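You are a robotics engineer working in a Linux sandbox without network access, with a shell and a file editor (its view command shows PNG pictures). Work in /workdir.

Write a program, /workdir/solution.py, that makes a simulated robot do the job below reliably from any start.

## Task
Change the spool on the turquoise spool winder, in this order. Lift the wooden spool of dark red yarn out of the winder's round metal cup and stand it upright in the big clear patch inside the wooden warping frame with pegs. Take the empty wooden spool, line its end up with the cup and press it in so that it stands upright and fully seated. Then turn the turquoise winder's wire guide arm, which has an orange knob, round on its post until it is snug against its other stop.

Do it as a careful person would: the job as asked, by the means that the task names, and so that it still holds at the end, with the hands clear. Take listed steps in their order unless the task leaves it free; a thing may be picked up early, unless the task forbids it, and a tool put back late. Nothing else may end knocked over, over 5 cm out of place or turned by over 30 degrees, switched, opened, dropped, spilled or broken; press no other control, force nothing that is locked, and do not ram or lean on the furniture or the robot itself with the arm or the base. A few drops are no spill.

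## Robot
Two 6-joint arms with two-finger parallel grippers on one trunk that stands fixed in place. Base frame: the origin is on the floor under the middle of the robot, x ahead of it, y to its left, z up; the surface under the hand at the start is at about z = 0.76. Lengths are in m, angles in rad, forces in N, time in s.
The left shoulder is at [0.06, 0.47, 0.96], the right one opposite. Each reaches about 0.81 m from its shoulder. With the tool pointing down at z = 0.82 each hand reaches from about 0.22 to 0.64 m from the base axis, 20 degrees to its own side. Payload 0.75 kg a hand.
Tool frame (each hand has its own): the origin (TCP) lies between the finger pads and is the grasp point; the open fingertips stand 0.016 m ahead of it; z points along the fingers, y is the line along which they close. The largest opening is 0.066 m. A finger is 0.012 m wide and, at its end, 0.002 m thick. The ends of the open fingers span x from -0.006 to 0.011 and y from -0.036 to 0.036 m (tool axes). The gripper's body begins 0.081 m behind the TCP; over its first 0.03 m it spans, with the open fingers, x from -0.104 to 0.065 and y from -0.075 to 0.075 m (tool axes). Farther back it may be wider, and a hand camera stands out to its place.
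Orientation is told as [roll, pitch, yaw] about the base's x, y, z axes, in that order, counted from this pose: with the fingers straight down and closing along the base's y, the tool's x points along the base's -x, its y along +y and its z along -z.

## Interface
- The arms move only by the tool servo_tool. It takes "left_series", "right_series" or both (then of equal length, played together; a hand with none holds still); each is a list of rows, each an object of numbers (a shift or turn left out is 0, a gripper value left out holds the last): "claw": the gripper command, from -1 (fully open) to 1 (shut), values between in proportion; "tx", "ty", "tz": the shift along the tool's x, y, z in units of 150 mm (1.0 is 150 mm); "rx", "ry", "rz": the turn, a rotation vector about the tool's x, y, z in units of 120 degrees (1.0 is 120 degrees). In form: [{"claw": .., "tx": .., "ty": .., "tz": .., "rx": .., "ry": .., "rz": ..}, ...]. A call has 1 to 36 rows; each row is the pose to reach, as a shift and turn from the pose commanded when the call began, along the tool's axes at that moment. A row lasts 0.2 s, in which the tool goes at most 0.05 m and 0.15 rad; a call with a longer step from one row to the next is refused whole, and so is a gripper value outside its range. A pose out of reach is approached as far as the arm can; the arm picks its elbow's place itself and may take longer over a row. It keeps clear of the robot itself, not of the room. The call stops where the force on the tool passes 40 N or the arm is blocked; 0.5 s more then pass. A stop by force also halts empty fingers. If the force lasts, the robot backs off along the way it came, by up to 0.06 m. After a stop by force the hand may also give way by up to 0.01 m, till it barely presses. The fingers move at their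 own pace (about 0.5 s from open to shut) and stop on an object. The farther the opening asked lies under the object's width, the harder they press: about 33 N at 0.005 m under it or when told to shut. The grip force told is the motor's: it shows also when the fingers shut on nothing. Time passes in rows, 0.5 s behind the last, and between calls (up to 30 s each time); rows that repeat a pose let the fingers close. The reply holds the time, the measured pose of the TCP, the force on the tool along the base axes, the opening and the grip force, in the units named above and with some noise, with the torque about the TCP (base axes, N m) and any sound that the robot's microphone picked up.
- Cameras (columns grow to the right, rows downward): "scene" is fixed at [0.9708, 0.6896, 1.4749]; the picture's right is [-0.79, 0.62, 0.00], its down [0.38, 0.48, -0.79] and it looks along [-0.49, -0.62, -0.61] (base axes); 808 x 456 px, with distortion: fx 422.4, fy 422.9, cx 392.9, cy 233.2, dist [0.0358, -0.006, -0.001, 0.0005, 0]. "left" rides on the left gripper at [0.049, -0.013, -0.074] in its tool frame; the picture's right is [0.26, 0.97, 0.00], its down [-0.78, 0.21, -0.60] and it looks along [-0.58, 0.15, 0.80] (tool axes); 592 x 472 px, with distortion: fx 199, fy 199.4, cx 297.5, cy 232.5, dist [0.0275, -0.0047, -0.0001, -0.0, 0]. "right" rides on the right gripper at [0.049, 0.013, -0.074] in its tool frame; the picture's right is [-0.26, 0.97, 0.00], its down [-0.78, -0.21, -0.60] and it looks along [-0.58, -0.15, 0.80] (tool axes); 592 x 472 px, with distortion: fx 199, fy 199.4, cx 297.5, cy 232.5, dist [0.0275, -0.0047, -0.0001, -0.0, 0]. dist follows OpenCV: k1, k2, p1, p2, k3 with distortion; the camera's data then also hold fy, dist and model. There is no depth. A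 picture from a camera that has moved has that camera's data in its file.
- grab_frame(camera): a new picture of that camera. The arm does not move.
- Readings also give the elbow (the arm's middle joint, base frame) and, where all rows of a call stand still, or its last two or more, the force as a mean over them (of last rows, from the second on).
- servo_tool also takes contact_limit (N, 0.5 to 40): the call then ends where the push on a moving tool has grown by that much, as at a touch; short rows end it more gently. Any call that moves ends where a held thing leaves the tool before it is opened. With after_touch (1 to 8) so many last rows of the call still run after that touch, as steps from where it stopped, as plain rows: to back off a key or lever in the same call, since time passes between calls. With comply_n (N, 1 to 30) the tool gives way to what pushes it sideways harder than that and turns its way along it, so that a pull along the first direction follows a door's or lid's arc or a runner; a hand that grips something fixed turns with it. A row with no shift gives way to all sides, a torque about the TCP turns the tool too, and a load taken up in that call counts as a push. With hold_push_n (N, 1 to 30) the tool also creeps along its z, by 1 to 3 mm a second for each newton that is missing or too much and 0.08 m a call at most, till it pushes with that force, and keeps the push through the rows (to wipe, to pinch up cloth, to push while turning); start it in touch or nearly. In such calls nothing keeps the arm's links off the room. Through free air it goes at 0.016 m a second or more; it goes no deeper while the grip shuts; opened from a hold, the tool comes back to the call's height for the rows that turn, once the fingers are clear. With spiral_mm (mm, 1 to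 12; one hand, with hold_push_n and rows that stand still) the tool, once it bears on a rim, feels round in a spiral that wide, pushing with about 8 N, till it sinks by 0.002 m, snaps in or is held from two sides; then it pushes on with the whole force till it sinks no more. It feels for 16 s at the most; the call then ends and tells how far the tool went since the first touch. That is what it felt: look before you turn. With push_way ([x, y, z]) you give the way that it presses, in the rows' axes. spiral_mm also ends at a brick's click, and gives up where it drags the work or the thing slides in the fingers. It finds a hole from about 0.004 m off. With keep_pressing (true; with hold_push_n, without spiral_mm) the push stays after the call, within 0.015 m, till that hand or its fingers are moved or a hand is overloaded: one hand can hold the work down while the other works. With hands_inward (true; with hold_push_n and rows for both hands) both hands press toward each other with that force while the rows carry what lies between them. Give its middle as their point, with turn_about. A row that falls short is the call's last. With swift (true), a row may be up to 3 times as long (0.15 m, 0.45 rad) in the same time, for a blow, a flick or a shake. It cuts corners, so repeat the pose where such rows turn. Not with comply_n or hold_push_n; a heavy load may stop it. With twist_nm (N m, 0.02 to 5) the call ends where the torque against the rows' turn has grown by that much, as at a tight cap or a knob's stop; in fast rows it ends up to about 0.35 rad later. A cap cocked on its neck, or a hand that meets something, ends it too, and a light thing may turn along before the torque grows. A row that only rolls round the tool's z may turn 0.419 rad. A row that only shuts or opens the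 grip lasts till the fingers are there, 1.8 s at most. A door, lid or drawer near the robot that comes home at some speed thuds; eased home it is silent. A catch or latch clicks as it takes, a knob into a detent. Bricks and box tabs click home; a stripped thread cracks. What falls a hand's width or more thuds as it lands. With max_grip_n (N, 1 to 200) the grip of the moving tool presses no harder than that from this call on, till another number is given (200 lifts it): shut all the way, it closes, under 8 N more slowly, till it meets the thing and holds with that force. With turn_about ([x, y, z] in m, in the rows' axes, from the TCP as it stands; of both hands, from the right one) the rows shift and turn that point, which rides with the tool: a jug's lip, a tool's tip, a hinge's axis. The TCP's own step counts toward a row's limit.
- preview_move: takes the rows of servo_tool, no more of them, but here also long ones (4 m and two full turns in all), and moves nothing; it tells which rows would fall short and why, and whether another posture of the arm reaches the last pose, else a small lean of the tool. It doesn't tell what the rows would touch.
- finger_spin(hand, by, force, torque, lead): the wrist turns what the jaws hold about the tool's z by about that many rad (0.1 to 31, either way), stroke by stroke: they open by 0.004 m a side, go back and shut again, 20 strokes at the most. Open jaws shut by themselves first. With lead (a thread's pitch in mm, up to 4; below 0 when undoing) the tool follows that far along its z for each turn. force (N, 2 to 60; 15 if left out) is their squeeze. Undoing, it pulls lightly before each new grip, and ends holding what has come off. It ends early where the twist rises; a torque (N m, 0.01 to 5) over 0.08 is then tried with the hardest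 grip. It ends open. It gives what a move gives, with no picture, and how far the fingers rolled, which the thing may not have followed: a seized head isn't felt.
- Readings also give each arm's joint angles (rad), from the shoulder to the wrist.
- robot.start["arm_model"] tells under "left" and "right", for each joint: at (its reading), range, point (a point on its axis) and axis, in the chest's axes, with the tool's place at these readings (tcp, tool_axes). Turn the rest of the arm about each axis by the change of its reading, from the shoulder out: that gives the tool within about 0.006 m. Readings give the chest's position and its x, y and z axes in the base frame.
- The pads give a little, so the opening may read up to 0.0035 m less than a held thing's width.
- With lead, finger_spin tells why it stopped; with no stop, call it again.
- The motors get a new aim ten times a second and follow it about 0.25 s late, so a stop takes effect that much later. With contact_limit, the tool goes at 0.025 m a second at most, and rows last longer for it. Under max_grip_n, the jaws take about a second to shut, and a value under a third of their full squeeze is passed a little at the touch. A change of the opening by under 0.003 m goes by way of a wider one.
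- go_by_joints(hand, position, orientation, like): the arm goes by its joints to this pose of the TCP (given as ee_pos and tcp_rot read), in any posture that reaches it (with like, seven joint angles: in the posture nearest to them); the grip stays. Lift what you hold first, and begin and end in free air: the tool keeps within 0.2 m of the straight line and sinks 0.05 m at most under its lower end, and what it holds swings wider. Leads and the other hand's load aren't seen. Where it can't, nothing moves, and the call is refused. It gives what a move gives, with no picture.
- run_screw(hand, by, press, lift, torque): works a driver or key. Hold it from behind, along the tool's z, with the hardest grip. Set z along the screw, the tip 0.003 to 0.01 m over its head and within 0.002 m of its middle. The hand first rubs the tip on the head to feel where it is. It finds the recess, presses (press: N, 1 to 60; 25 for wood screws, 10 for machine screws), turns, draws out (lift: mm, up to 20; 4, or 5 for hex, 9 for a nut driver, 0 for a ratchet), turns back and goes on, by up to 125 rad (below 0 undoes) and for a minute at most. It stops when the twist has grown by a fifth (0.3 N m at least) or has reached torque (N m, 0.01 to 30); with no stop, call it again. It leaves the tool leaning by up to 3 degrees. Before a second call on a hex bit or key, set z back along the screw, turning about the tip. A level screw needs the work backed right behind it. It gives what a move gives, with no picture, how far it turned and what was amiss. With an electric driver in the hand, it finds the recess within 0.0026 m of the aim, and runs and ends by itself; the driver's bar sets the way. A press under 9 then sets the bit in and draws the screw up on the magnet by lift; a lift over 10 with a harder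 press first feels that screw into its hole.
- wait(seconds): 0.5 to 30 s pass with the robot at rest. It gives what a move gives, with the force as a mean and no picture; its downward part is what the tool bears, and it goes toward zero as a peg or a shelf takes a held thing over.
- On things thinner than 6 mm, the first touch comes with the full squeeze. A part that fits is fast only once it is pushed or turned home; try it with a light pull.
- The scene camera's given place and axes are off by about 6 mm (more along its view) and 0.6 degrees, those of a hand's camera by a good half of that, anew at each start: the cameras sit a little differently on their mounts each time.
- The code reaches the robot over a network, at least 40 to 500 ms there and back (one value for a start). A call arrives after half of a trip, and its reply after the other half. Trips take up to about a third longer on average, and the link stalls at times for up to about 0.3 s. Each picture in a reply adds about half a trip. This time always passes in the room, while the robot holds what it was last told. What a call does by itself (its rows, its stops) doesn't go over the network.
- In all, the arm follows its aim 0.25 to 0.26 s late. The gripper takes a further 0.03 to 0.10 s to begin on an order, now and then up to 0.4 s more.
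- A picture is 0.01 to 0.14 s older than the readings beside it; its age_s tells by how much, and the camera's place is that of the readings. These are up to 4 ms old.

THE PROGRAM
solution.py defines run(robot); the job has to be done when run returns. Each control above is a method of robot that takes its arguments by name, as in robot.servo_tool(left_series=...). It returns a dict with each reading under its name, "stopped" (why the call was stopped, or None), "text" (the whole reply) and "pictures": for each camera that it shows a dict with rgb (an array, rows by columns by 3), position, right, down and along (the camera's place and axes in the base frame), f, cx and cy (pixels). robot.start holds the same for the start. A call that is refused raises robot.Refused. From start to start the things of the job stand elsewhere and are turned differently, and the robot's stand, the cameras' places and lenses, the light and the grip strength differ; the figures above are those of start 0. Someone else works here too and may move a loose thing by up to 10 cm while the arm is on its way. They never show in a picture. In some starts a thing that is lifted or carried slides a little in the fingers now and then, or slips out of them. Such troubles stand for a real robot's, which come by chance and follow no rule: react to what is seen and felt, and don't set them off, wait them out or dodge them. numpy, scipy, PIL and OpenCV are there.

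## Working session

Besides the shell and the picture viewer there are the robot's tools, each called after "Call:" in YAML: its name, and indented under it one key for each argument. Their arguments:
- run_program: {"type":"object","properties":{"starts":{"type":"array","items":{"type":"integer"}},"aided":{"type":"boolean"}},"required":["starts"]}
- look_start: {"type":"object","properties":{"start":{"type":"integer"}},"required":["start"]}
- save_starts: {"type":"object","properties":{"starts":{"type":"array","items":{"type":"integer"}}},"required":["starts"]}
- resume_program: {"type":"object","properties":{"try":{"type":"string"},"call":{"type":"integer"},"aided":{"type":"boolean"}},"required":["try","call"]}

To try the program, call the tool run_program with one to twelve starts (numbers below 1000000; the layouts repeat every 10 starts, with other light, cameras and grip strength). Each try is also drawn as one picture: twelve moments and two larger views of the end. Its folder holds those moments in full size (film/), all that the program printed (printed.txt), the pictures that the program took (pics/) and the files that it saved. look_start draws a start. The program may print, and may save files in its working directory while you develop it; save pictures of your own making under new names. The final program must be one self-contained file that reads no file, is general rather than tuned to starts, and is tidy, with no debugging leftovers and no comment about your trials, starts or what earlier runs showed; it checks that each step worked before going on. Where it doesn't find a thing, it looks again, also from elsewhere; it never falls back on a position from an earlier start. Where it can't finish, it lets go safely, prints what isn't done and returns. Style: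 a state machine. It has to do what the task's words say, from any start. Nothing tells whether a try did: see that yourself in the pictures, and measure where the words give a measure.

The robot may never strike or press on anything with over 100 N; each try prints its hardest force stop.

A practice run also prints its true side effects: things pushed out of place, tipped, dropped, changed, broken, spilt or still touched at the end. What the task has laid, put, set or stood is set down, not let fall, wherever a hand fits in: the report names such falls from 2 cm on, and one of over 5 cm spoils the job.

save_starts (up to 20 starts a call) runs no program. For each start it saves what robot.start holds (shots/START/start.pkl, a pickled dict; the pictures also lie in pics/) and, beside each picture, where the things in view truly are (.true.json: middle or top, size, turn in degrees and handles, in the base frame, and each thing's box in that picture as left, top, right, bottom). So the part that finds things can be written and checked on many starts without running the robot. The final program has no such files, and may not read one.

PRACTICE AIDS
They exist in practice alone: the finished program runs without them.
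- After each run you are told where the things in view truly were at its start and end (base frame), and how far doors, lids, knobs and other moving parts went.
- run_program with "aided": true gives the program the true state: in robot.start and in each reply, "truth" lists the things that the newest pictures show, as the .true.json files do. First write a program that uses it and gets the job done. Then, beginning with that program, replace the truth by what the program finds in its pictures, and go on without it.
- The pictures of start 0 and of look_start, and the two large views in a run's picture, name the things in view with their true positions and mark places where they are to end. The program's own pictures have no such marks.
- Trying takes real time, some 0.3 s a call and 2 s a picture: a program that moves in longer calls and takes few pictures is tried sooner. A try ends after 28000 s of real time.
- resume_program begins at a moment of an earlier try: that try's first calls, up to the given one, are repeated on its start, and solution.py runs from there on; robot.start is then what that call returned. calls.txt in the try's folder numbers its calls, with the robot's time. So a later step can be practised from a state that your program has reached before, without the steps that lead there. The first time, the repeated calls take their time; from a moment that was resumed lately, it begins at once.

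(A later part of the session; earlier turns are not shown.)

```bash
cd /workdir/dev; cat vis.py find.py
```

```text
"""Changes the spool on the turquoise winder: red spool into the frame, empty spool into the cup, guide arm in."""
from collections import Counter, namedtuple
from itertools import product, starmap

import cv2
import numpy as np
from scipy.optimize import least_squares
from scipy.spatial.transform import Rotation as Rot

UP = np.array([0.0, 0.0, 1.0])
TABLE = 0.76

# Things are modelled as groups of parallel cylinders, each in the thing's own axes.
Part = namedtuple("Part", "radius low high stuff x y rounding", defaults=(0.0, 0.0, 0.0))
SPOOL_R, SPOOL_H, FOOT_MIDDLE, HEAD_MIDDLE = 0.029, 0.103, 0.006, 0.099
FOOT = Part(0.029, 0.0, 0.012, "wood", rounding=0.0015)
HEAD = Part(0.029, 0.095, 0.103, "wood", rounding=0.002)
FULL = (FOOT, Part(0.0264, 0.013, 0.091, "yarn"), HEAD)
EMPTY = (FOOT, Part(0.013, FOOT.high, HEAD.low, "wood"), HEAD)

# The winder's origin is the middle of its cup's floor.
CUP_FLOOR = 0.076
CUP = Part(0.0357, -0.0085, 0.0135, "grey")
WINDER = (CUP,
          Part(0.0523, -0.0144, -0.0104, "grey", 0.0, 0.1158),
          Part(0.0173, -0.0149, -0.0133, "green", -0.1105, -0.040),
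          Part(0.0153, -0.0145, -0.0131, "grey", -0.1105, 0.025))
POST = np.array([-0.050, -0.105, 0.0])
KNOB = Part(0.011, 0.0795, 0.1007, "orange", rounding=0.001)
KNOB_ARM, GUIDE_SWING = 0.050, np.radians(75)

# The warping frame's origin is its middle on the table.
FRAME_X, FRAME_Y = 0.225, 0.259
PEG = Part(0.0077, 0.078, 0.1465, "wood")
FRAME = tuple([PEG._replace(x=x, y=y) for x in np.linspace(-FRAME_X, FRAME_X, 6) for y in (-FRAME_Y, FRAME_Y)]
              + [PEG._replace(x=x, y=y) for x in (-FRAME_X, FRAME_X) for y in (-0.118, 0.0, 0.118)])

# Outline of a finger's end in tool axes, y counted from its pad: near edge, tip, far edge.
FINGER = np.array([[[0.0180, 0.0168, -0.0262], [0.0098, 0.0001, 0.0134]],
                   [[0.0108, -0.0007, 0.0132], [-0.0004, -0.0010, 0.0126]],
                   [[-0.0008, -0.0007, 0.0099], [-0.0149, 0.0030, -0.0314]]])
FINGER_HULL = np.r_[FINGER.reshape(-1, 3), [[-0.022, 0.005, -0.06], [0.022, 0.025, -0.045], [0.0, 0.03, -0.06]]]

# How far a fit may shift and turn a thing, along and about the base axes.
FREE = (0.03, 0.03, 0.03, 0.2, 0.2, 0.2)
UNTURNED = (0.03, 0.03, 0.03, 0.003, 0.003, 0.003)
STANDING = (0.03, 0.03, 0.0003, 0.003, 0.003, 0.2)


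def unit(v):
    v = np.asarray(v, float)
    return v / np.maximum(np.linalg.norm(v, axis=-1, keepdims=True), 1e-12)


def angle(a, b):
    return float(np.arccos(np.clip(unit(a) @ unit(b), -1.0, 1.0)))


def turn(rotvec):
    return cv2.Rodrigues(np.array(rotvec, float))[0]


def heading(yaw):
    return np.stack([np.cos(yaw), np.sin(yaw), 0 * yaw], -1)


def bearing_of(v):
    return float(np.arctan2(v[1], v[0]))


def ramp(x, zero, one):
    return np.clip((x - zero) / (one - zero), 0.0, 1.0)


def lattice(spans, step):
    """Offsets on a grid that reaches the given spans to both sides of zero."""
    axes = [step * np.arange(-round(s / step), round(s / step) + 1) for s in spans]
    return np.stack(np.meshgrid(*axes, indexing="ij"), -1).reshape(-1, len(spans))


def sample(image, uv):
    """Bilinear values of an image at pixel places of any shape."""
    flat = np.clip(uv.reshape(-1, 2), -9, 9999).astype(np.float32)
    count = len(flat)
    flat = np.concatenate([flat, np.zeros((-count % 1024 or 1024, 2), np.float32)]).reshape(-1, 1024, 2)
    out = cv2.remap(image, flat, None, cv2.INTER_LINEAR, borderMode=cv2.BORDER_REPLICATE)
    return out.reshape((-1,) + image.shape[2:])[:count].reshape(uv.shape[:-1] + image.shape[2:])


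class View:
    """A picture with its camera, and how much each pixel looks like each stuff."""

    def __init__(self, picture):
        self.eye = np.array(picture["position"], float)
        self.axes = np.array([picture["right"], picture["down"], picture["along"]], float)
        self.focal = np.array([picture["f"], picture.get("fy", picture["f"])], float)
        self.centre = np.array([picture["cx"], picture["cy"]], float)
        self.dist = np.array(picture.get("dist", np.zeros(5)), float)
        self.rgb = cv2.GaussianBlur(np.asarray(picture["rgb"], np.float32) / 255, (0, 0), 0.7)
        self.size = np.array(self.rgb.shape[1::-1])
        self.open = np.ones(self.rgb.shape[:2], np.float32)
        r, g, b = np.moveaxis(self.rgb, -1, 0)
        top = self.rgb.max(-1) + 0.05
        hue = np.degrees(np.arctan2(np.sqrt(3) * (g - b), 2 * r - g - b))
        warm = (r - b) / top
        stuff = {
            "wood": ramp(warm, 0.05, 0.30) * ramp(hue, 14, 24) * ramp(hue, 80, 64),
            "yarn": ramp((r - g) / top, 0.15, 0.40) * ramp(hue, 14, 4) * ramp(hue, -45, -30),
            "orange": ramp(warm, 0.15, 0.35) * ramp(hue, 2, 8) * ramp(hue, 32, 25),
            "turquoise": ramp((g - r) / top, 0.05, 0.16) * ramp(np.abs(hue % 360 - 182), 35, 22),
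            "green": ramp((g - b) / top, 0.04, 0.2) * ramp(np.abs(hue - 130), 35, 22),
        }
        stuff["grey"] = 1 - np.max(list(stuff.values()), 0)
        self.stuff = {name: like.astype(np.float32) for name, like in stuff.items()}

    def project(self, points):
        """Pixel places of points; those out of the lens's field land far outside the picture."""
        c = (np.asarray(points, float) - self.eye) @ self.axes.T
        depth = np.maximum(c[..., 2], 1e-4)
        x, y = c[..., 0] / depth, c[..., 1] / depth
        k1, k2, p1, p2, k3 = self.dist
        rr = np.minimum(x * x + y * y, 4.5)
        gain = 1 + rr * (k1 + rr * (k2 + rr * k3))
        xs, ys = np.clip(x, -2, 2), np.clip(y, -2, 2)
        u = x * gain + 2 * p1 * xs * ys + p2 * (rr + 2 * xs * xs)
        v = y * gain + 2 * p2 * xs * ys + p1 * (rr + 2 * ys * ys)
        return np.stack([u, v], -1) * self.focal + self.centre

    def shows(self, uv):
        inside = np.all((uv >= 1) & (uv <= self.size - 2), -1)
        return inside & (sample(self.open, uv) > 0.5)

    def hide(self, points):
        """Leaves out the part of the picture that these points span."""
        hull = cv2.convexHull(np.clip(self.project(points), -3000, 3000).astype(np.int32))
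        cv2.fillConvexPoly(self.open, hull, 0)
        cv2.polylines(self.open, [hull], True, 0, 5)

    def scale(self, point):
        """Pixels per metre at a point."""
        return self.focal[0] / max((point - self.eye) @ self.axes[2], 0.03)


class Pose:
    """Where a thing is; after a fit also the share of its outline that is in view and that lies on edges."""

    def __init__(self, origin, axes=np.eye(3), match=0.0, seen=0.0):
        self.origin, self.axes, self.match, self.seen = np.asarray(origin, float), axes, match, seen
        self.axis = axes[:, 2]

    def at(self, height):
        return self.origin + height * self.axis

    def place(self, point):
        return self.origin + np.asarray(point) @ self.axes.T

    def local(self, point):
        return (point - self.origin) @ self.axes

    def shifted(self, shift):
        return Pose(self.origin + shift, self.axes)

    def carrying(self, other):
        """The outer pose of what lies at other in this pose's axes."""
        return Pose(self.place(other.origin), self.axes @ other.axes, other.match, other.seen)

    def inverse(self):
        return Pose(-self.origin @ self.axes, self.axes.T)


def first_hit(parts, eye, points):
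    """Index of the cylinder that the ray from eye to each point meets first, or -1; in the thing's axes."""
    d = points - eye
    a = d[:, 0] ** 2 + d[:, 1] ** 2 + 1e-12
    dz = np.where(np.abs(d[:, 2]) < 1e-9, 1e-9, d[:, 2])
    best, index = np.full(len(d), np.inf), np.full(len(d), -1)
    for i, part in enumerate(parts):
        off = eye[:2] - (part.x, part.y)
        b = d[:, :2] @ off
        disc = b * b - a * (off @ off - part.radius ** 2)
        root = np.sqrt(np.maximum(disc, 0))
        t_low, t_high = (part.low - eye[2]) / dz, (part.high - eye[2]) / dz
        enter = np.maximum((-b - root) / a, np.minimum(t_low, t_high))
        leave = np.minimum((-b + root) / a, np.maximum(t_low, t_high))
        hit = (disc > 0) & (enter < leave) & (enter > 0) & (enter < best)
        best, index = np.where(hit, enter, best), np.where(hit, i, index)
    return index


def cylinder_edges(part, eye, spacing):
    """Rows of point, direction and way out for the rims and flanks that a cylinder turns to the eye."""
    base = np.array([part.x, part.y, 0.0])
    off = eye - base
    bearing = np.arctan2(off[1], off[0])
    limb = np.arccos(min(1.0, part.radius / (np.hypot(off[0], off[1]) + 1e-9)))
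    phi = np.linspace(-np.pi, np.pi, max(12, int(2 * np.pi * part.radius / spacing)), endpoint=False)
    out, near = heading(bearing + phi), np.abs(phi) < limb
    rows = []
    for z, sign in ((part.low, -1), (part.high, 1)):
        rim = np.c_[base + part.radius * out + z * UP, np.cross(UP, out), np.where(near[:, None], sign * UP, out)]
        rows.append(rim[near | (sign * (eye[2] - z) > 0)])
    z = np.arange(part.low + spacing / 2, part.high, spacing)
    for side in (-limb, limb) if limb else ():
        out = heading(np.full(len(z), bearing + side))
        rows.append(np.c_[base + part.radius * out + z[:, None] * UP, 0 * out + UP, out])
    return np.concatenate(rows)


class Outline:
    """Points on the edges that a view shows of a thing, with their outward normals in the picture."""

    def __init__(self, view, parts, pose, spacing):
        eye = pose.local(view.eye)
        rows = [cylinder_edges(part, eye, spacing) for part in parts]
        part = np.repeat(np.arange(len(parts)), [len(r) for r in rows])
        point, along, away = np.split(np.concatenate(rows), 3, 1)
        across = unit(np.cross(point - eye, along))
        across *= np.sign(np.sum(across * away, 1))[:, None]
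        keep = first_hit(parts, eye, point - 0.0007 * across) == part
        outer = first_hit(parts, eye, point + 0.0007 * across)
        names = np.array([p.stuff for p in parts] + [""])
        self.stuff = names[part[keep]]
        self.border = names[outer[keep]] != self.stuff
        blunt = np.array([p.rounding for p in parts])[part] * (outer != part)
        point = point - (blunt * (np.abs(across[:, 2]) + np.hypot(across[:, 0], across[:, 1]) - 1))[:, None] * across
        self.points = pose.place(point[keep])
        self.length = np.linalg.norm(np.cross(unit(point - eye), along), axis=1)[keep]
        self.uv = view.project(self.points)
        tangent = unit(view.project(pose.place((point + 1e-4 * along)[keep])) - self.uv)
        outward = view.project(pose.place((point + 1e-4 * across)[keep])) - self.uv
        normal = tangent[:, ::-1] * [1, -1]
        self.normal = normal * np.sign(np.sum(normal * outward, 1))[:, None]


def contrast(view, outline, shifts, reach):
    """For each shift of a body, how well its stuffs end at its outline, from -1 to 1."""
    total, count = np.zeros(len(shifts)), np.zeros(len(shifts))
    for name in set(outline.stuff):
        pick = outline.border & (outline.stuff == name)
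        uv = view.project(outline.points[pick] + shifts[:, None])
        step = reach * outline.normal[pick]
        seen = view.shows(uv)
        total += np.sum(seen * (sample(view.stuff[name], uv - step) - sample(view.stuff[name], uv + step)), 1)
        count += seen.sum(1)
    return total / np.maximum(count, 0.6 * outline.border.sum() + 1)


def edge_offsets(view, outline, window):
    """For each outline point, how far along its normal the picture's edge lies, and how clear that is."""
    steps = np.arange(-window - 2.0, window + 2.25, 0.5)
    uv = outline.uv[:, None] + steps[None, :, None] * outline.normal[:, None]
    colour = sample(view.rgb, uv)
    grey = colour.mean(-1, keepdims=True)
    colour = np.concatenate([grey, 2.0 * (colour - grey)], -1)
    like = np.zeros(uv.shape[:2])
    for name in set(outline.stuff):
        like[outline.stuff == name] = sample(view.stuff[name], uv[outline.stuff == name])
    sharp = np.linalg.norm(colour[:, 6:-2] - colour[:, 2:-6], axis=-1)
    inner, outer = like[:, :-8], like[:, 8:]
    fits = np.where(outline.border[:, None], ramp(inner - outer, -0.1, 0.5) * ramp(inner, 0.0, 0.3),
                    ramp(np.minimum(inner, outer), 0.0, 0.5) * ramp(np.abs(inner - outer), 0.8, 0.4))
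    steps = steps[4:-4]
    merit = sharp * fits * view.shows(uv[:, 4:-4])
    best = np.argmax(merit * np.exp(-0.5 * (steps / window) ** 2), 1)
    near = np.abs(steps - steps[best][:, None]) <= 1.5
    peak = np.max(sharp * near, 1, keepdims=True)
    weight = np.maximum(sharp - 0.7 * peak, 0) * near + 1e-12
    clear = ramp(merit[np.arange(len(best)), best], 0.01, 0.07) * view.shows(outline.uv)
    return weight @ steps / weight.sum(1), clear


def refine(view, parts, pose, slack=FREE, first=0.006):
    """Pulls a thing's outline onto the edges; slack tells how far its place and turn may be off."""
    pivot = (parts[0].low + parts[-1].high) / 2 * UP
    middle, axes = pose.place(pivot), pose.axes
    stiff = 4 / np.array(slack) ** 2
    scale = view.scale(middle)
    for window in np.maximum(first * scale * np.array([1, 1, 0.7, 0.5, 0.35, 0.25, 0, 0, 0]), 2.5):
        outline = Outline(view, parts, Pose(middle - axes @ pivot, axes), max(0.0015, 2.5 / scale))
        offset, clear = edge_offsets(view, outline, round(2 * window) / 2)
        trust = clear * outline.length * np.where(outline.border, 1.0, 0.4 * (window < 4))
        arm = outline.points - middle
        moves = [e + 0 * arm for e in np.eye(3)] + [np.cross(e, arm) for e in np.eye(3)]
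        slope = np.stack([np.sum((view.project(outline.points + 1e-5 * m) - outline.uv) * outline.normal, 1)
                          for m in moves], 1) / 1e-5
        back = np.r_[pose.place(pivot) - middle, Rot.from_matrix(pose.axes @ axes.T).as_rotvec()]
        step = np.zeros(6)
        for width in (0.8, 0.5, 0.3, 0.25):
            w = trust / (1 + ((offset - slope @ step) / (width * window)) ** 2) ** 2
            step = np.linalg.solve(slope.T @ (slope * w[:, None]) + np.diag(stiff),
                                   slope.T @ (w * offset) + stiff * back)
        middle, axes = middle + step[:3], turn(step[3:]) @ axes
    whole = outline.border * outline.length
    shown = whole * view.shows(outline.uv)
    on_edge = shown * (clear > 0.4) * ramp(np.abs(offset - slope @ step), 2.0, 0.4)
    return Pose(middle - axes @ pivot, axes, on_edge.sum() / max(shown.sum(), 1), shown.sum() / max(whole.sum(), 1))


def seek(view, parts, pose, spans, step):
    """How well a thing's outline fits the colours at best within spans of a pose, and where."""
    shifts = lattice(spans, step)
    scale = view.scale(pose.at(parts[-1].high / 2))
    outline = Outline(view, parts, pose, max(0.004, 4 / scale))
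    score = contrast(view, outline, shifts, max(1.5, 0.8 * step * scale))
    return float(score.max()), pose.shifted(shifts[np.argmax(score)])


def best_of(results):
    return max(results, key=lambda result: result[0], default=(-1.0, None))


def comb(view, parts, pose, spans, step):
    """Like seek over a wide stretch of the table, tile by tile since the outline changes with the place."""
    tile = 16 * step
    poses = [pose.shifted(shift) for shift in lattice((spans[0], spans[1], 0), tile)]
    corners = lattice((tile / 2, tile / 2, 0), tile / 2)
    return [seek(view, parts, p, (tile / 2, tile / 2, spans[2]), step) for p in poses
            if view.shows(view.project(p.at(parts[-1].high / 2) + corners)).any()]


def finger_edges(width):
    """Points on the outline of both fingers' ends in tool axes, each with its direction and an inner point."""
    rows = []
    for side in (-1, 1):
        ends = (FINGER + [0, width / 2, 0]) * [1, side, 1]
        for (a, b), count in zip(ends, (14, 8, 14)):
            rows += [(a + t * (b - a), unit(b - a), ends.mean((0, 1))) for t in np.linspace(0.1, 0.9, count)]
    return np.array(rows).transpose(1, 0, 2)


def mount_error(views, tool, width):
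    """How far a hand's camera sits off its place, from the fingers in its views; tool goes with the first."""
    points, along, inner = finger_edges(width)

    def project(places):
        return views[0].project(tool.place(places))

    uv = project(points)
    normal = unit(project(points + 1e-4 * along) - uv)[:, ::-1] * [1, -1]
    normal *= np.sign(np.sum(normal * (uv - project(inner)), 1))[:, None]
    light = np.mean([np.log(view.rgb.max(-1) + 0.05) for view in views], 0)
    best = np.zeros(3)
    for span, step, reach in ((0.009, 0.001, 2.0), (0.0016, 0.0002, 1.0)):
        errors = best + lattice([span] * 3, step)
        uv = project(points - errors[:, None])
        rise = sample(light, uv + reach * normal) - sample(light, uv - reach * normal)
        best = errors[np.argmax(np.mean(np.sqrt(np.maximum(rise, 0)), 1))]
    return best
from vis import *
# ---
WORKPLACE = Pose([0.55, 0.1, TABLE])
WORKPLACE_SPANS = (0.32, 0.56, 0.0)
GOOD_MATCH, SURE_MATCH = 0.45, 0.62


def locate(view, parts, guess, span, slack=FREE):
    """A thing within span of a guess, or None if its outline isn't there."""
    _, pose = seek(view, parts, guess, (span, span, min(span, 0.016, slack[2])), span / 7)
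    fit = refine(view, parts, pose, slack)
    return fit if fit.match > GOOD_MATCH and fit.seen > 0.25 else None


def middle_shows(view, spool, pose):
    """Whether the middle of a spool has the colour that it should: that tells the spools apart."""
    points = np.linspace(FOOT.high, HEAD.low, 20)[:, None] * UP
    uv = view.project(pose.place(points))
    shown = view.shows(uv) & (first_hit(spool, pose.local(view.eye), points) == 1)
    return shown.sum() > 2 and np.mean(sample(view.stuff[spool[1].stuff], uv[shown])) > 0.45


def flipped(spool):
    """A spool's pose with head and foot swapped."""
    return Pose(spool.at(SPOOL_H), spool.axes * [1, -1, -1])


def surest(view, spool, fits, least=SURE_MATCH):
    """The best of some fits of a spool, if it is well in view and matches well enough."""
    match, fit = best_of((fit.match, fit) for fit in fits if fit and fit.seen > 0.6 and middle_shows(view, spool, fit))
    return fit if match > least else None


def find_standing(view, spool):
    """A spool that stands on the table."""
    leads = comb(view, spool, WORKPLACE, WORKPLACE_SPANS, 0.005)
    return surest(view, spool, [refine(view, spool, pose, STANDING) for score, pose in leads if score > 0.35])


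def find_fallen(view, spool):
    """A spool that lies or leans on the table or on the things there."""
    leads = []
    for height, lean, yaws in ((0.03, 90, range(0, 180, 18)), (0.095, 90, range(0, 180, 18)),
                               (0.075, 58, range(0, 360, 24)), (0.1, 25, range(0, 360, 45)), (0.12, 0, (0,))):
        for yaw in np.radians(yaws):
            axes = turn(np.radians(lean) * heading(yaw))
            leads += comb(view, spool, Pose(WORKPLACE.at(height) - SPOOL_H / 2 * axes[:, 2], axes), WORKPLACE_SPANS, 0.008)
    leads.sort(key=lambda lead: -lead[0])
    fits = [refine(view, spool, refine(view, spool, pose, first=0.012), first=0.008) for _, pose in leads[:40]]
    fits += [refine(view, spool, flipped(fit), first=0.003) for fit in fits if fit.match > GOOD_MATCH]
    return surest(view, spool, [fit for fit in fits if 0.0 < fit.at(SPOOL_H / 2)[2] - TABLE < 0.17])


def knob_at(swing):
    """The guide arm's knob as a part of the winder, the arm being swung in from its outer stop."""
    x, y, _ = POST + KNOB_ARM * heading(swing)
    return KNOB._replace(x=x, y=y)


def winder_with(spool):
    return WINDER + (knob_at(0.0),) + spool


def guide_swing(view, winder, spool):
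    """How well the knob shows and how far the guide arm is swung in."""
    scores = []
    for swing in np.radians(np.arange(-20.0, 96.0)):
        outline = Outline(view, spool + (knob_at(swing),), winder, 0.002)
        outline.border &= outline.stuff == "orange"
        scores.append((contrast(view, outline, np.zeros((1, 3)), 1.5)[0], swing))
    return best_of(scores)


def find_winder(view):
    """The winder, by the red spool in its cup and by the keys, plate and knob around it."""
    score, spool = best_of(comb(view, FULL[1:], WORKPLACE.shifted(CUP_FLOOR * UP), WORKPLACE_SPANS, 0.005))
    if score < 0.35:
        return None
    around = winder_with(())[1:]
    scores = []
    for yaw in np.radians(np.arange(-180, 180, 2)):
        pose = Pose(spool.origin, turn(yaw * UP))
        scores.append((np.mean([seek(view, (part,), pose, (0.004, 0.004, 0), 0.002)[0] for part in around]), pose))
    score, pose = best_of(scores)
    return refine(view, winder_with(FULL), pose, STANDING) if score > 0.3 else None


def find_frame(view):
    """The warping frame, where most of its pegs fall on what looks like pegs."""
    near, span, step = WORKPLACE.place([0.25, 0.1, 0.0]), 0.3, 0.005
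    reach = span + np.hypot(FRAME_X, FRAME_Y)
    tiles = int(np.ceil(reach / (16 * step)))
    cells = step * np.stack(np.meshgrid(np.arange(16), np.arange(16), [0]), -1).reshape(-1, 3)
    corner = np.r_[near[:2] - 16 * step * tiles, TABLE]
    pegs = np.zeros((32 * tiles, 32 * tiles), np.float32)
    for row, column in np.ndindex(2 * tiles, 2 * tiles):
        pose = Pose(corner + step * np.array([16 * column + 8, 16 * row + 8, 0]))
        outline = Outline(view, (PEG,), pose, 0.006)
        score = contrast(view, outline, cells - [8 * step, 8 * step, 0], max(1.5, step * view.scale(pose.at(0.1))))
        pegs[16 * row:16 * row + 16, 16 * column:16 * column + 16] = score.reshape(16, 16)
    pegs = cv2.dilate(np.maximum(pegs, 0), np.ones((3, 3), np.uint8))
    middles = near + lattice((span, span, 0), step)
    layout = np.array([(peg.x, peg.y, 0.0) for peg in FRAME])
    scores = []
    for yaw in np.radians(np.arange(-90, 90)):
        score = sample(pegs, (middles[:, None] + layout @ turn(yaw * UP).T - corner)[..., :2] / step).mean(1)
        scores.append((score.max(), Pose(middles[np.argmax(score)], turn(yaw * UP))))
    score, pose = best_of(scores)
    return pose if score > 0.2 else None


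def locate_frame(view, guess):
    """The warping frame near a guess, by the pegs that are nearest to a hand's camera."""
    pegs = sorted(FRAME, key=lambda peg: np.linalg.norm(guess.place([peg.x, peg.y, 0]) - view.eye))[:7]
    fits = [locate(view, pegs, Pose(guess.origin, turn(yaw * UP) @ guess.axes), 0.035, STANDING)
            for yaw in np.radians(np.linspace(-6, 6, 9))]
    return best_of((fit.match, fit) for fit in fits if fit)[1]


def frame_corners(frame):
    return [frame.place([x * (FRAME_X - 0.134), y * (FRAME_Y - 0.139), 0.0]) for x in (-1, 1) for y in (-1, 1)]


def clutter(views, spot):
    """How much the room over a spot looks like white yarn cones in all views at once, from 0 to 1."""
    points = spot + 0.05 * UP + lattice((0.06, 0.07, 0.04), 0.01)
    white = []
    for view in views:
        light, uv = cv2.erode(view.rgb.min(-1), np.ones((3, 3), np.uint8)), view.project(points)
        level = ramp(sample(light, uv) / np.percentile(light, 97), 0.3, 0.7)
        white.append(np.where(view.shows(uv), level, 1.0))
    return float(np.mean(np.min(white, 0)))
```

```bash
cd /workdir/dev; cat arm.py room.py; cat dbg.py drop.py sm.sh sm2.sh
```

```text
from vis import *
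# ---
# A stance is a hand's place, its tilt from straight down away from the shoulder, and its roll, all as read.
# It needs five joints only: waist, shoulder, elbow, wrist and roll. The forearm stays untwisted.
SHOULDER = {"left": np.array([0.06, 0.47, 0.96]), "right": np.array([0.06, -0.47, 0.96])}
LINKS = np.array([0.3059, 0.3000, 0.1997])
NEAREST_WRIST, FARTHEST_WRIST = 0.15, 0.576
LOWEST_SHOULDER, WRIST_DOWN, WRIST_UP, MOST_ROLL = 0.2, -2.05, 1.78, 3.0
STIFFNESS = np.array([43.0, 230.0, 230.0, 37.0, 10.0])
FINGERS_DOWN = np.diag([-1.0, 1.0, -1.0])
OPENING = 0.066
OPEN, SHUT = -1.0, 1.0


class Trouble(Exception):
    """A step hasn't worked."""


def stance(point, tilt=0.0, roll=0.0):
    return np.r_[point, tilt, roll]


def claw_for(width):
    return 1 - 2 * width / OPENING


def step_between(a, b):
    """Shift and rotation vector from pose a to pose b, in the axes of a."""
    return a.local(b.origin), Rot.from_matrix(a.axes.T @ b.axes).as_rotvec()


def camera_of(view):
    return Pose(view.eye, Rot.from_matrix(view.axes.T).as_matrix())


class Arm:
    """One arm with its camera. It leads its soft joints by their sag and friction, and learns their offsets."""

    def __init__(self, robot, side):
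        self.robot, self.side, self.shoulder = robot, side, SHOULDER[side]
        self.reply = robot.start
        self.command = None
        self.trim = np.zeros((2, 5))
        self.offsets = np.zeros(6)
        picture = robot.start["pictures"].get(side) or robot.grab_frame(camera=side)["pictures"][side]
        self.given_mount = self.mount = self.reading.inverse().carrying(camera_of(View(picture)))

    @property
    def reading(self):
        axes = Rot.from_euler("xyz", self.reply[self.side + "_tcp_rot"]).as_matrix() @ FINGERS_DOWN
        return Pose(self.reply[self.side + "_ee_pos"], axes)

    @property
    def stance(self):
        return self.stance_of(self.reading)

    @property
    def pose(self):
        return self.truly(self.reading)

    @property
    def width(self):
        return self.reply[self.side + "_grip_width"]

    def outward(self, point):
        return heading(bearing_of(point[:3] - self.shoulder))

    def stance_of(self, read):
        axes = turn(-bearing_of(read.origin - self.shoulder) * UP) @ read.axes
        return stance(read.origin, np.arctan2(axes[0, 2], -axes[2, 2]), np.arctan2(axes[1, 0], axes[1, 1]))

    def wrist(self, goal):
        """How far out and up from the shoulder the wrist is in a stance."""
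        offset = goal[:3] - self.shoulder
        return np.hypot(*offset[:2]) - LINKS[2] * np.sin(goal[3]), offset[2] + LINKS[2] * np.cos(goal[3])

    def joints(self, goal):
        (out, up), (upper, fore, _) = self.wrist(goal), LINKS
        bend = np.arccos(np.clip((out ** 2 + up ** 2 - upper ** 2 - fore ** 2) / (2 * upper * fore), -0.97, 0.97))
        lift = np.arctan2(up, out) + np.arctan2(fore * np.sin(bend), upper + fore * np.cos(bend))
        return np.array([bearing_of(goal[:3] - self.shoulder), lift, -bend, goal[3] - np.pi / 2 - lift + bend, goal[4]])

    def tool(self, joints, twist=0.0):
        origin, axes = self.shoulder, turn(joints[0] * UP)
        for length, bend, spin in zip(LINKS, joints[1:4], (0.0, twist, joints[4])):
            axes = axes @ turn([0, -bend, 0]) @ turn([spin, 0, 0])
            origin = origin + length * axes[:, 0]
        return Pose(origin, axes @ turn([0, np.pi / 2, 0]))

    def error(self, goal):
        """Where the joints' offsets put the tool in a stance, in the axes of the tool as read."""
        joints = self.joints(goal)
        return self.tool(joints).inverse().carrying(self.tool(joints + self.offsets[:5], self.offsets[5]))

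    def truly(self, read):
        return read.carrying(self.error(self.stance_of(read)))

    def pose_in(self, goal):
        """The tool's true pose in a stance."""
        return Pose(goal[:3], self.tool(self.joints(goal)).axes).carrying(self.error(goal))

    def reaches(self, goal):
        _, shoulder, _, wrist, roll = self.joints(goal)
        return (NEAREST_WRIST < np.hypot(*self.wrist(goal)) < FARTHEST_WRIST and shoulder > LOWEST_SHOULDER
                and WRIST_DOWN < wrist < WRIST_UP and abs(roll) <= MOST_ROLL)

    def reachable(self, goal):
        """The stance, drawn in and tilted out as far as it takes to keep the elbow and the wrist at ease."""
        for _ in range(3):
            out, up = self.wrist(goal)
            excess = out - np.sqrt(max(FARTHEST_WRIST ** 2 - up ** 2, 0.01))
            goal = goal - stance(max(excess, 0.0) * self.outward(goal))
            goal[3] += max(WRIST_DOWN - self.joints(goal)[3], 0.0)
        return goal

    def bringing(self, point, tilt, roll, inner=np.zeros(3)):
        """The stance with this tilt and roll that truly brings an inner point of the tool to a point."""
        goal = stance(point, tilt, roll)
        for _ in range(4):
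            goal[:3] += point - self.pose_in(goal).place(inner)
        return goal

    def straddling(self, point, axis, tilt, roll, inner):
        """Like bringing, with the roll changed as little as it takes for the fingers to close across an axis."""
        for _ in range(2):
            x, y, _ = axis @ self.pose_in(stance(point, tilt, roll)).axes
            roll = np.clip(roll + np.arctan2(y * np.sign(x), abs(x) + 0.02), -MOST_ROLL, MOST_ROLL)
        return self.bringing(point, tilt, roll, inner)

    def putting(self, point, up, inner, flattest=np.pi):
        """Like bringing, with the tool's direction up upright as far as the reach and the flattest tilt allow."""
        goal = stance(point, np.arctan2(-up[0], -up[2]))
        for _ in range(3):
            out, aside, _ = self.pose_in(goal).axes @ up @ turn(self.joints(goal)[0] * UP)
            slope = np.sin(goal[3])
            goal = self.bringing(point, min(goal[3] + out, flattest), goal[4] + aside * slope / (slope ** 2 + 0.01), inner)
        for tilt in goal[3] + np.radians(np.arange(0.5, 15.0, 0.5)):
            if np.hypot(*self.wrist(goal)) >= FARTHEST_WRIST:
                goal = self.bringing(point, tilt, goal[4], inner)
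        return goal

    def lead(self, goal, way):
        """How far each joint's command must be ahead for it to go this way (from -1 to 1; at 0 it rests)."""
        stretch = np.hypot(*(goal[:2] - self.shoulder[:2])) - 0.5
        sag = np.array([0.0, 0.019 + 0.056 * stretch, 0.0075, 0.003, 0.0])
        friction = np.array([0.0026, 0.0185 + 0.029 * stretch, 0.007, 0.005, 0.008])
        down, up = self.trim
        return sag + (up + down) / 2 + way * np.maximum(friction + (up - down) / 2, 0)

    def anchor(self):
        """Gives the arm a command that is known, at the place where it stands."""
        command = self.joints(self.stance) + self.lead(self.stance, 0.0)
        tool, like = self.tool(command), list(self.reply[self.side + "_joint angles"])
        like[4] = 0.0
        self.reply = self.robot.go_by_joints(
            hand=self.side, position=tool.origin.tolist(), like=like,
            orientation=Rot.from_matrix(tool.axes @ FINGERS_DOWN).as_euler("xyz").tolist())
        if self.reply["stopped"]:
            raise Trouble(self.reply["stopped"])
        self.command = command

    def send(self, commands, claw=None, **options):
        """Plays joint commands one after the other, in rows as short as the robot asks."""
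        if self.command is None:
            self.anchor()
        path = [self.command]
        for command in commands:
            shift, spin = step_between(self.tool(path[-1]), self.tool(command))
            count = int(max(np.linalg.norm(shift) / 0.045, np.linalg.norm(spin) / 0.135)) + 1
            path += list(np.linspace(path[-1], command, count + 1)[1:])
        for first in range(1, len(path), 36):
            rows = []
            for command in path[first:first + 36]:
                shift, spin = step_between(self.tool(self.command), self.tool(command))
                values = np.r_[shift / 0.15, spin / np.radians(120), [] if claw is None else claw]
                rows.append(dict(zip(("tx", "ty", "tz", "rx", "ry", "rz", "claw"), values.tolist())))
            self.reply = self.robot.servo_tool(**{self.side + "_series": rows}, **options)
            self.command = command
            if self.reply["stopped"] or "out of reach" in self.reply["text"]:
                self.command = None
                raise Trouble(self.reply["stopped"] or "the arm fell short")

    def go(self, *goals, pace=0.03, free=True, **options):
        """Moves through stances along straight lines; where it ends in free air, the miss trims the lead."""
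        path = [self.stance]
        for goal in goals:
            change = goal - path[-1]
            count = int(max(np.linalg.norm(change[:3]) / pace, np.abs(change[3:]).max() / 0.1)) + 1
            path += list(np.linspace(path[-1], goal, count + 1)[1:])
        path[-1:] = [path[-2] + share * (goal - path[-2]) for share in (0.4, 0.7, 0.9, 1.0)]
        joints = np.array([self.joints(goal) for goal in path])
        moves = np.diff(joints, axis=0)
        moves[-4:] = moves[-4:].sum(0)
        ways = np.clip(moves / 0.001, -1, 1)
        commands = [q + self.lead(goal, way) for q, goal, way in zip(joints[1:], path[1:], ways)]
        self.send(commands + [commands[-1], joints[-1] + self.lead(goal, 0.0)], **options)
        if free:
            miss = np.clip(joints[-1] - self.joints(self.stance), -0.008, 0.008)
            self.trim = np.clip(self.trim + 0.25 * miss * [ways[-1] == -1, ways[-1] == 1], -0.015, 0.015)

    def settle(self, goal, within=0.0015, pace=0.015):
        """Goes to a stance and corrects till the tool is that near to it."""
        for _ in range(6):
            self.go(goal, pace=pace)
            if np.linalg.norm((goal - self.stance) * [1, 1, 0.5, 0.08, 0.06]) < within:
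                break

    def travel(self, goal, height, **options):
        """Goes to a stance by way of a height that clears everything."""
        over = [self.reachable(end + stance(max(height - end[2], 0.0) * UP)) for end in (self.stance, goal)]
        self.go(*over, goal, **options)

    def rise(self):
        self.go(self.reachable(self.stance + stance(0.07 * UP)), pace=0.012)

    def rest(self, rows=1, **options):
        """Stays where it is without pushing."""
        self.send([self.joints(self.stance) + self.lead(self.stance, 0.0)] * rows, **options)

    def press(self, force):
        """Pushes on what the hand touches with about this force, and keeps pushing."""
        joints = self.joints(self.stance)
        torque = np.array([self.tool(joints + step).origin - self.tool(joints).origin
                           for step in 1e-5 * np.eye(5)]) @ force / 1e-5
        lead = self.lead(self.stance, np.sign(torque) * [0, 1, 0, 0, 0])
        self.send([joints + lead + share * torque / STIFFNESS for share in (0.25, 0.5, 0.75, 1, 1)])

    def look(self, fingers_hide=True):
        """A picture of this hand's camera, placed by the true tool pose."""
        view = View(self.robot.grab_frame(camera=self.side)["pictures"][self.side])
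        view.read = camera_of(view).carrying(self.given_mount.inverse())
        view.tool = self.truly(view.read)
        camera = view.tool.carrying(self.mount)
        view.eye, view.axes = camera.origin, camera.axes.T
        for side in (-1, 1) if fingers_hide else ():
            view.hide(view.tool.place((FINGER_HULL + [0, self.width / 2, 0]) * [1, side, 1]))
        return view

    def calibrate(self, sightings, height):
        """Learns the camera's place and the joints' offsets from views of one upright thing with its fits.

        Gives the thing's pose, whose height is known, and how far off it the worst fit still lies."""
        views = [view for view, _ in sightings]
        eye = self.mount.origin + mount_error(views, views[0].tool, self.width)
        seen = [camera_of(view).inverse().carrying(fit) for view, fit in sightings]
        spread = np.r_[np.radians([0.01, 1.0, 1.0, 3.0, 4.0, 4.0, 0.3, 0.3, 0.3]), 0.1, 0.1, 0.3]
        first = sightings[0][1]

        def adopt(unknowns):
            self.offsets, spin, (x, y, yaw) = np.split(unknowns * spread, (6, 9))
            self.mount = Pose(eye, turn(spin) @ self.given_mount.axes)
            thing = Pose(np.r_[first.origin[:2] + (x, y), height], turn((bearing_of(first.axes[:, 0]) + yaw) * UP))
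            misses = [np.r_[step_between(thing, self.truly(view.read).carrying(self.mount).carrying(fit))]
                      for view, fit in zip(views, seen)]
            return thing, np.array(misses) * [1, 1, 1, 0.2, 0.2, 0.2]

        best = least_squares(lambda unknowns: np.r_[adopt(unknowns)[1].ravel() / 0.0008, unknowns], np.zeros(12))
        thing, misses = adopt(best.x)
        return thing, np.abs(misses).max()
from find import *
from arm import *
# ---
# Blocks that stand in the way, each as middle x, y, half widths x, y and top, in the axes of their thing.
ROBOT_BLOCKS = [(0.0, 0.0, 0.2, 0.7, 0.835)]
SPOOL_BLOCKS = [(0.0, 0.0, 0.035, 0.035, SPOOL_H)]
WINDER_BLOCKS = [(-0.04, 0.03, 0.11, 0.15, -0.013),  # housing
                 (0.0, 0.0, 0.033, 0.033, CUP.high),  # cup
                 (0.0, 0.116, 0.024, 0.024, 0.02),  # dome on the plate
                 (-0.06, 0.045, 0.008, 0.008, 0.02),  # switch
                 (-0.01, -0.105, 0.05, 0.012, KNOB.high)]  # post and guide arm
FRAME_BLOCKS = ([(peg.x, peg.y, PEG.radius, PEG.radius, PEG.high) for peg in FRAME]
                + [(x, 0.0, 0.024, FRAME_Y + 0.03, PEG.low) for x in (-FRAME_X, FRAME_X)]
                + [(0.0, y, FRAME_X + 0.03, 0.024, 0.05) for y in (-FRAME_Y, FRAME_Y)])
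CONES = (0.09, 0.08, 0.18)

# Points that fill the open hand, in tool axes: fingers, body, bracket, camera and wrist.
HAND = np.concatenate(
    [(np.linspace(FINGER_HULL[:, None], FINGER_HULL[None], 5).reshape(-1, 3) + [0, OPENING / 2, 0]) * [1, side, 1]
     for side in (-1, 1)]
    + [lattice((1, 1, 1), 0.25) * spans + middle for spans, middle in (((0.045, 0.075, 0.015), (0.02, 0.0, -0.096)),
                                                                       ((0.03, 0.025, 0.027), (-0.074, 0.0, -0.108)),
                                                                       ((0.01, 0.023, 0.005), (0.049, 0.0, -0.076)),
                                                                       ((0.03, 0.03, 0.06), (0.0, 0.0, -0.18)))])


def spool_points(pose):
    """Points all round a spool."""
    rim = SPOOL_R * heading(np.linspace(0, 2 * np.pi, 16))
    return pose.place(np.concatenate([rim + height * UP for height in np.linspace(0, SPOOL_H, 5)]))


class Room:
    """What stands on the table, as blocks."""

    def __init__(self, winder, frame, patch, spool):
        cones = [tuple(frame.local(corner)[:2]) + CONES for corner in frame_corners(frame)
                 if np.linalg.norm(corner - patch) > 0.1]
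        self.things = [(Pose(np.zeros(3)), ROBOT_BLOCKS), (winder, WINDER_BLOCKS), (frame, FRAME_BLOCKS + cones),
                       (spool, SPOOL_BLOCKS)]

    def gap(self, points):
        """How near the points come to the blocks."""
        gaps = []
        for pose, blocks in self.things:
            local, blocks = pose.local(points)[:, None], np.array(blocks)
            beside = np.max(np.abs(local[..., :2] - blocks[:, :2]) - blocks[:, 2:4], -1)
            gaps.append(np.maximum(beside, local[..., 2] - blocks[:, 4]).min())
        return min(gaps)

    def clearance(self, tool):
        """How near the open hand comes to the blocks or the table."""
        points = tool.place(HAND)
        return min(self.gap(points), points[:, 2].min() - TABLE)
# ---
import pickle as _pk, sys as _sys, io as _io, time as _time
_LOG=[]; _N=[0]; _T={}; _EV=[]
np.set_printoptions(precision=1,suppress=True,linewidth=200)
_send=Arm.send
def _line(self,what):
    r=self.reply; h=self.side
    extra={a:b for a,b in r.items() if not a.startswith(('left_','right_','chest','left joints','right joints')) and a not in ('text','pictures','truth','clock','stopped')}
    tr=''
    for t in r.get('truth',[]):
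        if 'centre' in t: _T[t['name']]=t
        if t['name'] in ('full spool','empty spool') and h=='left' and np.linalg.norm(self.pose.origin-t['centre'])<0.3: tr+=' %s%s/%s'%(t['name'][0],np.round(np.array(t['centre'])*1e3).astype(int),t['tilt'])
        if t['name'].endswith('guide arm') and h=='right': tr+=' g%s'%t['now']
    g=getattr(self,'_goal',None); self._goal=None; k=np.array([1e3,1e3,1e3,57.3,57.3])
    print('  #',h[0],what,'t%.1f'%r['clock'],self.stance*k,'' if g is None else 'miss %s'%((self.stance-g)*k)[:3],'F',np.array(r[h+'_wrist_force']).round().astype(int),'w%.1f/%.0f'%(self.width*1e3,r[h+'_gripper_force']),(r['stopped'] or '')[:60],{a:b for a,b in extra.items() if not a.startswith('stopped')} or '',tr)
def _dsend(self,*a,**k):
    try: return _send(self,*a,**k)
    finally: _line(self,_sys._getframe(1).f_code.co_name)
Arm.send=_dsend
_go=Arm.go
def _dgo(self,*g,**k):
    self._goal=g[-1]; return _go(self,*g,**k)
Arm.go=_dgo
_vinit=View.__init__
def _dinit(self,p):
    _vinit(self,p); self.pic=p; _N[0]+=1; self.n=_N[0]; self.truth=dict(_T)
View.__init__=_dinit
_refine=refine; _S=['']
def refine(view,parts,pose,*a,**k):
    f=_refine(view,parts,pose,*a,**k); t=getattr(view,'tool',None)
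    _LOG.append(dict(n=view.n,state=_S[0],truth=view.truth,pic=view.pic,eye=view.eye,axes=view.axes,open=np.packbits(view.open>0),tool=t and (t.origin,t.axes),read=t and (view.read.origin,view.read.axes),parts=[tuple(p) for p in parts],prior=(pose.origin,pose.axes),fit=(f.origin,f.axes,f.match,f.seen)))
    if f.match>0.4 and _sys._getframe(1).f_code.co_name not in ('find_fallen',): print('  # fit',len(_LOG)-1,'v%d'%view.n,len(parts),parts[min(1,len(parts)-1)].stuff,f.origin*1e3,np.degrees(Rot.from_matrix(f.axes).as_rotvec() if len(parts)>3 else f.axis),'m%.2f s%.2f'%(f.match,f.seen))
    return f
_cal=Arm.calibrate
def _dcal(self,s,h):
    p,m=_cal(self,s,h); print('  # CAL',self.side,np.degrees(self.offsets),'mount',(self.mount.origin-self.given_mount.origin)*1e3,'->',p.origin*1e3,'yaw %.1f miss %.1f'%(np.degrees(bearing_of(p.axes[:,0])),m*1e3),' '.join('%.2f'%f.match for _,f in s)); return p,m
Arm.calibrate=_dcal
_ch=Job.see_hold
def _dch(self,*a):
    v=_ch(self,*a); h=min((self.hold.at(HEAD_MIDDLE),self.hold.at(FOOT_MIDDLE)),key=np.linalg.norm); print('  # HOLD',h*1e3,'tilt %.0f side %.0f m%.2f'%(np.degrees(slant_of(self.hold.axis)),np.degrees(self.hold.axis[1]),self.hold.match*v)); return v
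Job.see_hold=_dch
_cg=Job.choose_grip
def _dcg(self):
    print('  # SPOOL',self.spool.at(0.0515)*1e3,'lean %.0f to %.0f m%.2f'%(np.degrees(angle(self.spool.axis,UP)),np.degrees(bearing_of(self.spool.axis)),self.spool.match))
    _LOG[-1]['job']=dict(winder=vars(self.winder),frame=vars(self.frame),patch=self.patch,step=self.step,seen={k[1].stuff:vars(v) for k,v in self.last_seen.items()},offsets=self.left.offsets)
    g=_cg(self); s=self.at_grip(g); t=self.left.pose_in(s)
    print('  # GRIP %s t%.0f r%.0f slant %.0f gap %.0f'%('head' if g.height>0.05 else 'foot',np.degrees(s[3]),np.degrees(s[4]),np.degrees(slant_of(self.spool.axis@t.axes)),1e3*self.room().clearance(t))); return g
Job.choose_grip=_dcg
_lo=Job.lower
def _dlo(self,g):
    _lo(self,g); print('  # TAP',self.left.pose.carrying(self.hold).origin*1e3,'gap %.0f'%(1e3*self.room().clearance(self.left.pose)))
Job.lower=_dlo
_gs=guide_swing
def guide_swing(*a):
    r=_gs(*a); print('  # GUIDE %.2f %.0f'%(r[0],np.degrees(r[1]))); return r
def _wrap(n):
    f=getattr(Job,n)
    def g(self):
        _S[0]=n; print('  # STATE',n,'cpu %.0f'%_time.process_time()); return f(self)
    g.__name__=n; setattr(Job,n,g)
_ns=list(vars(Job))
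for _n in _ns[_ns.index('survey'):]:
    if not _n.startswith('_') and _n!='at_knob': _wrap(_n)
_run=run
def run(robot):
    real=_sys.stdout; buf=_sys.stdout=_io.StringIO()
    try: _run(robot)
    finally:
        _sys.stdout=real; import re
        open('trace.txt','w').write(re.sub(r'\[ ','[',re.sub(' +',' ',buf.getvalue().replace('  # ','')))); _pk.dump(_LOG,open('log.pkl','wb'))
        print('\n'.join(l for l in buf.getvalue().splitlines() if not l.startswith('  #')))
# ---
_DROPS={'stand_spool':1,'seat_spool':1}
_send2=Arm.send
def _dropsend(self,commands,*a,**k):
    if _DROPS.get(_S[0]) and len(commands)>10:
        _DROPS[_S[0]]-=1; rng=np.random.default_rng(int(abs(self.offsets[3])*1e4)+len(_S[0]))
        n=int(rng.integers(2,len(commands)-5)); print('  # DROP',n,'of',len(commands)-5)
        real=self.robot
        class R:
            def servo_tool(s,left_series):
                for r in left_series[-2:]: r['claw']=-1.0
                return real.servo_tool(left_series=left_series)
        self.robot=R()
        try: _send2(self,commands[:n+1])
        except Trouble: pass
        self.robot=real; self.rest(4,claw=SHUT)
        raise Trouble('induced drop')
    return _send2(self,commands,*a,**k)
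Arm.send=_dropsend
_ji=Job.__init__
def _dji(self,r): _ji(self,r); self.todo.discard(SWING)
Job.__init__=_dji
for d in /workdir/runs/$1_*$2; do echo "== $(basename $d)"; grep "^HOLD\|^TAP\|^GUIDE\|^GRIP\|^SPOOL\|^DROP\|^[a-z_]*: \|^Done\|^Not done" $d/trace.txt | sed 's/HOLD //; s/tilt //; s/side //; s/\(\.[0-9][0-9]\)[0-9]*/\1/g; s/\([0-9]\)\.[0-9]\? *\([] ]\)/\1\2/g' | cut -c1-90 | tr '\n' ';'; echo; done
for d in /workdir/runs/$1_*$2; do echo "== $(basename $d)"; grep "^TAP\|^GUIDE\|^GRIP\|^SPOOL\|^DROP\|^[a-z_]*: \|^Done\|^Not done" $d/trace.txt | sed 's/\(\.[0-9][0-9]\)[0-9]*/\1/g; s/\([0-9]\)\.[0-9]\? *\([] ]\)/\1\2/g' | cut -c1-60 | tr '\n' ';'; echo; done
```

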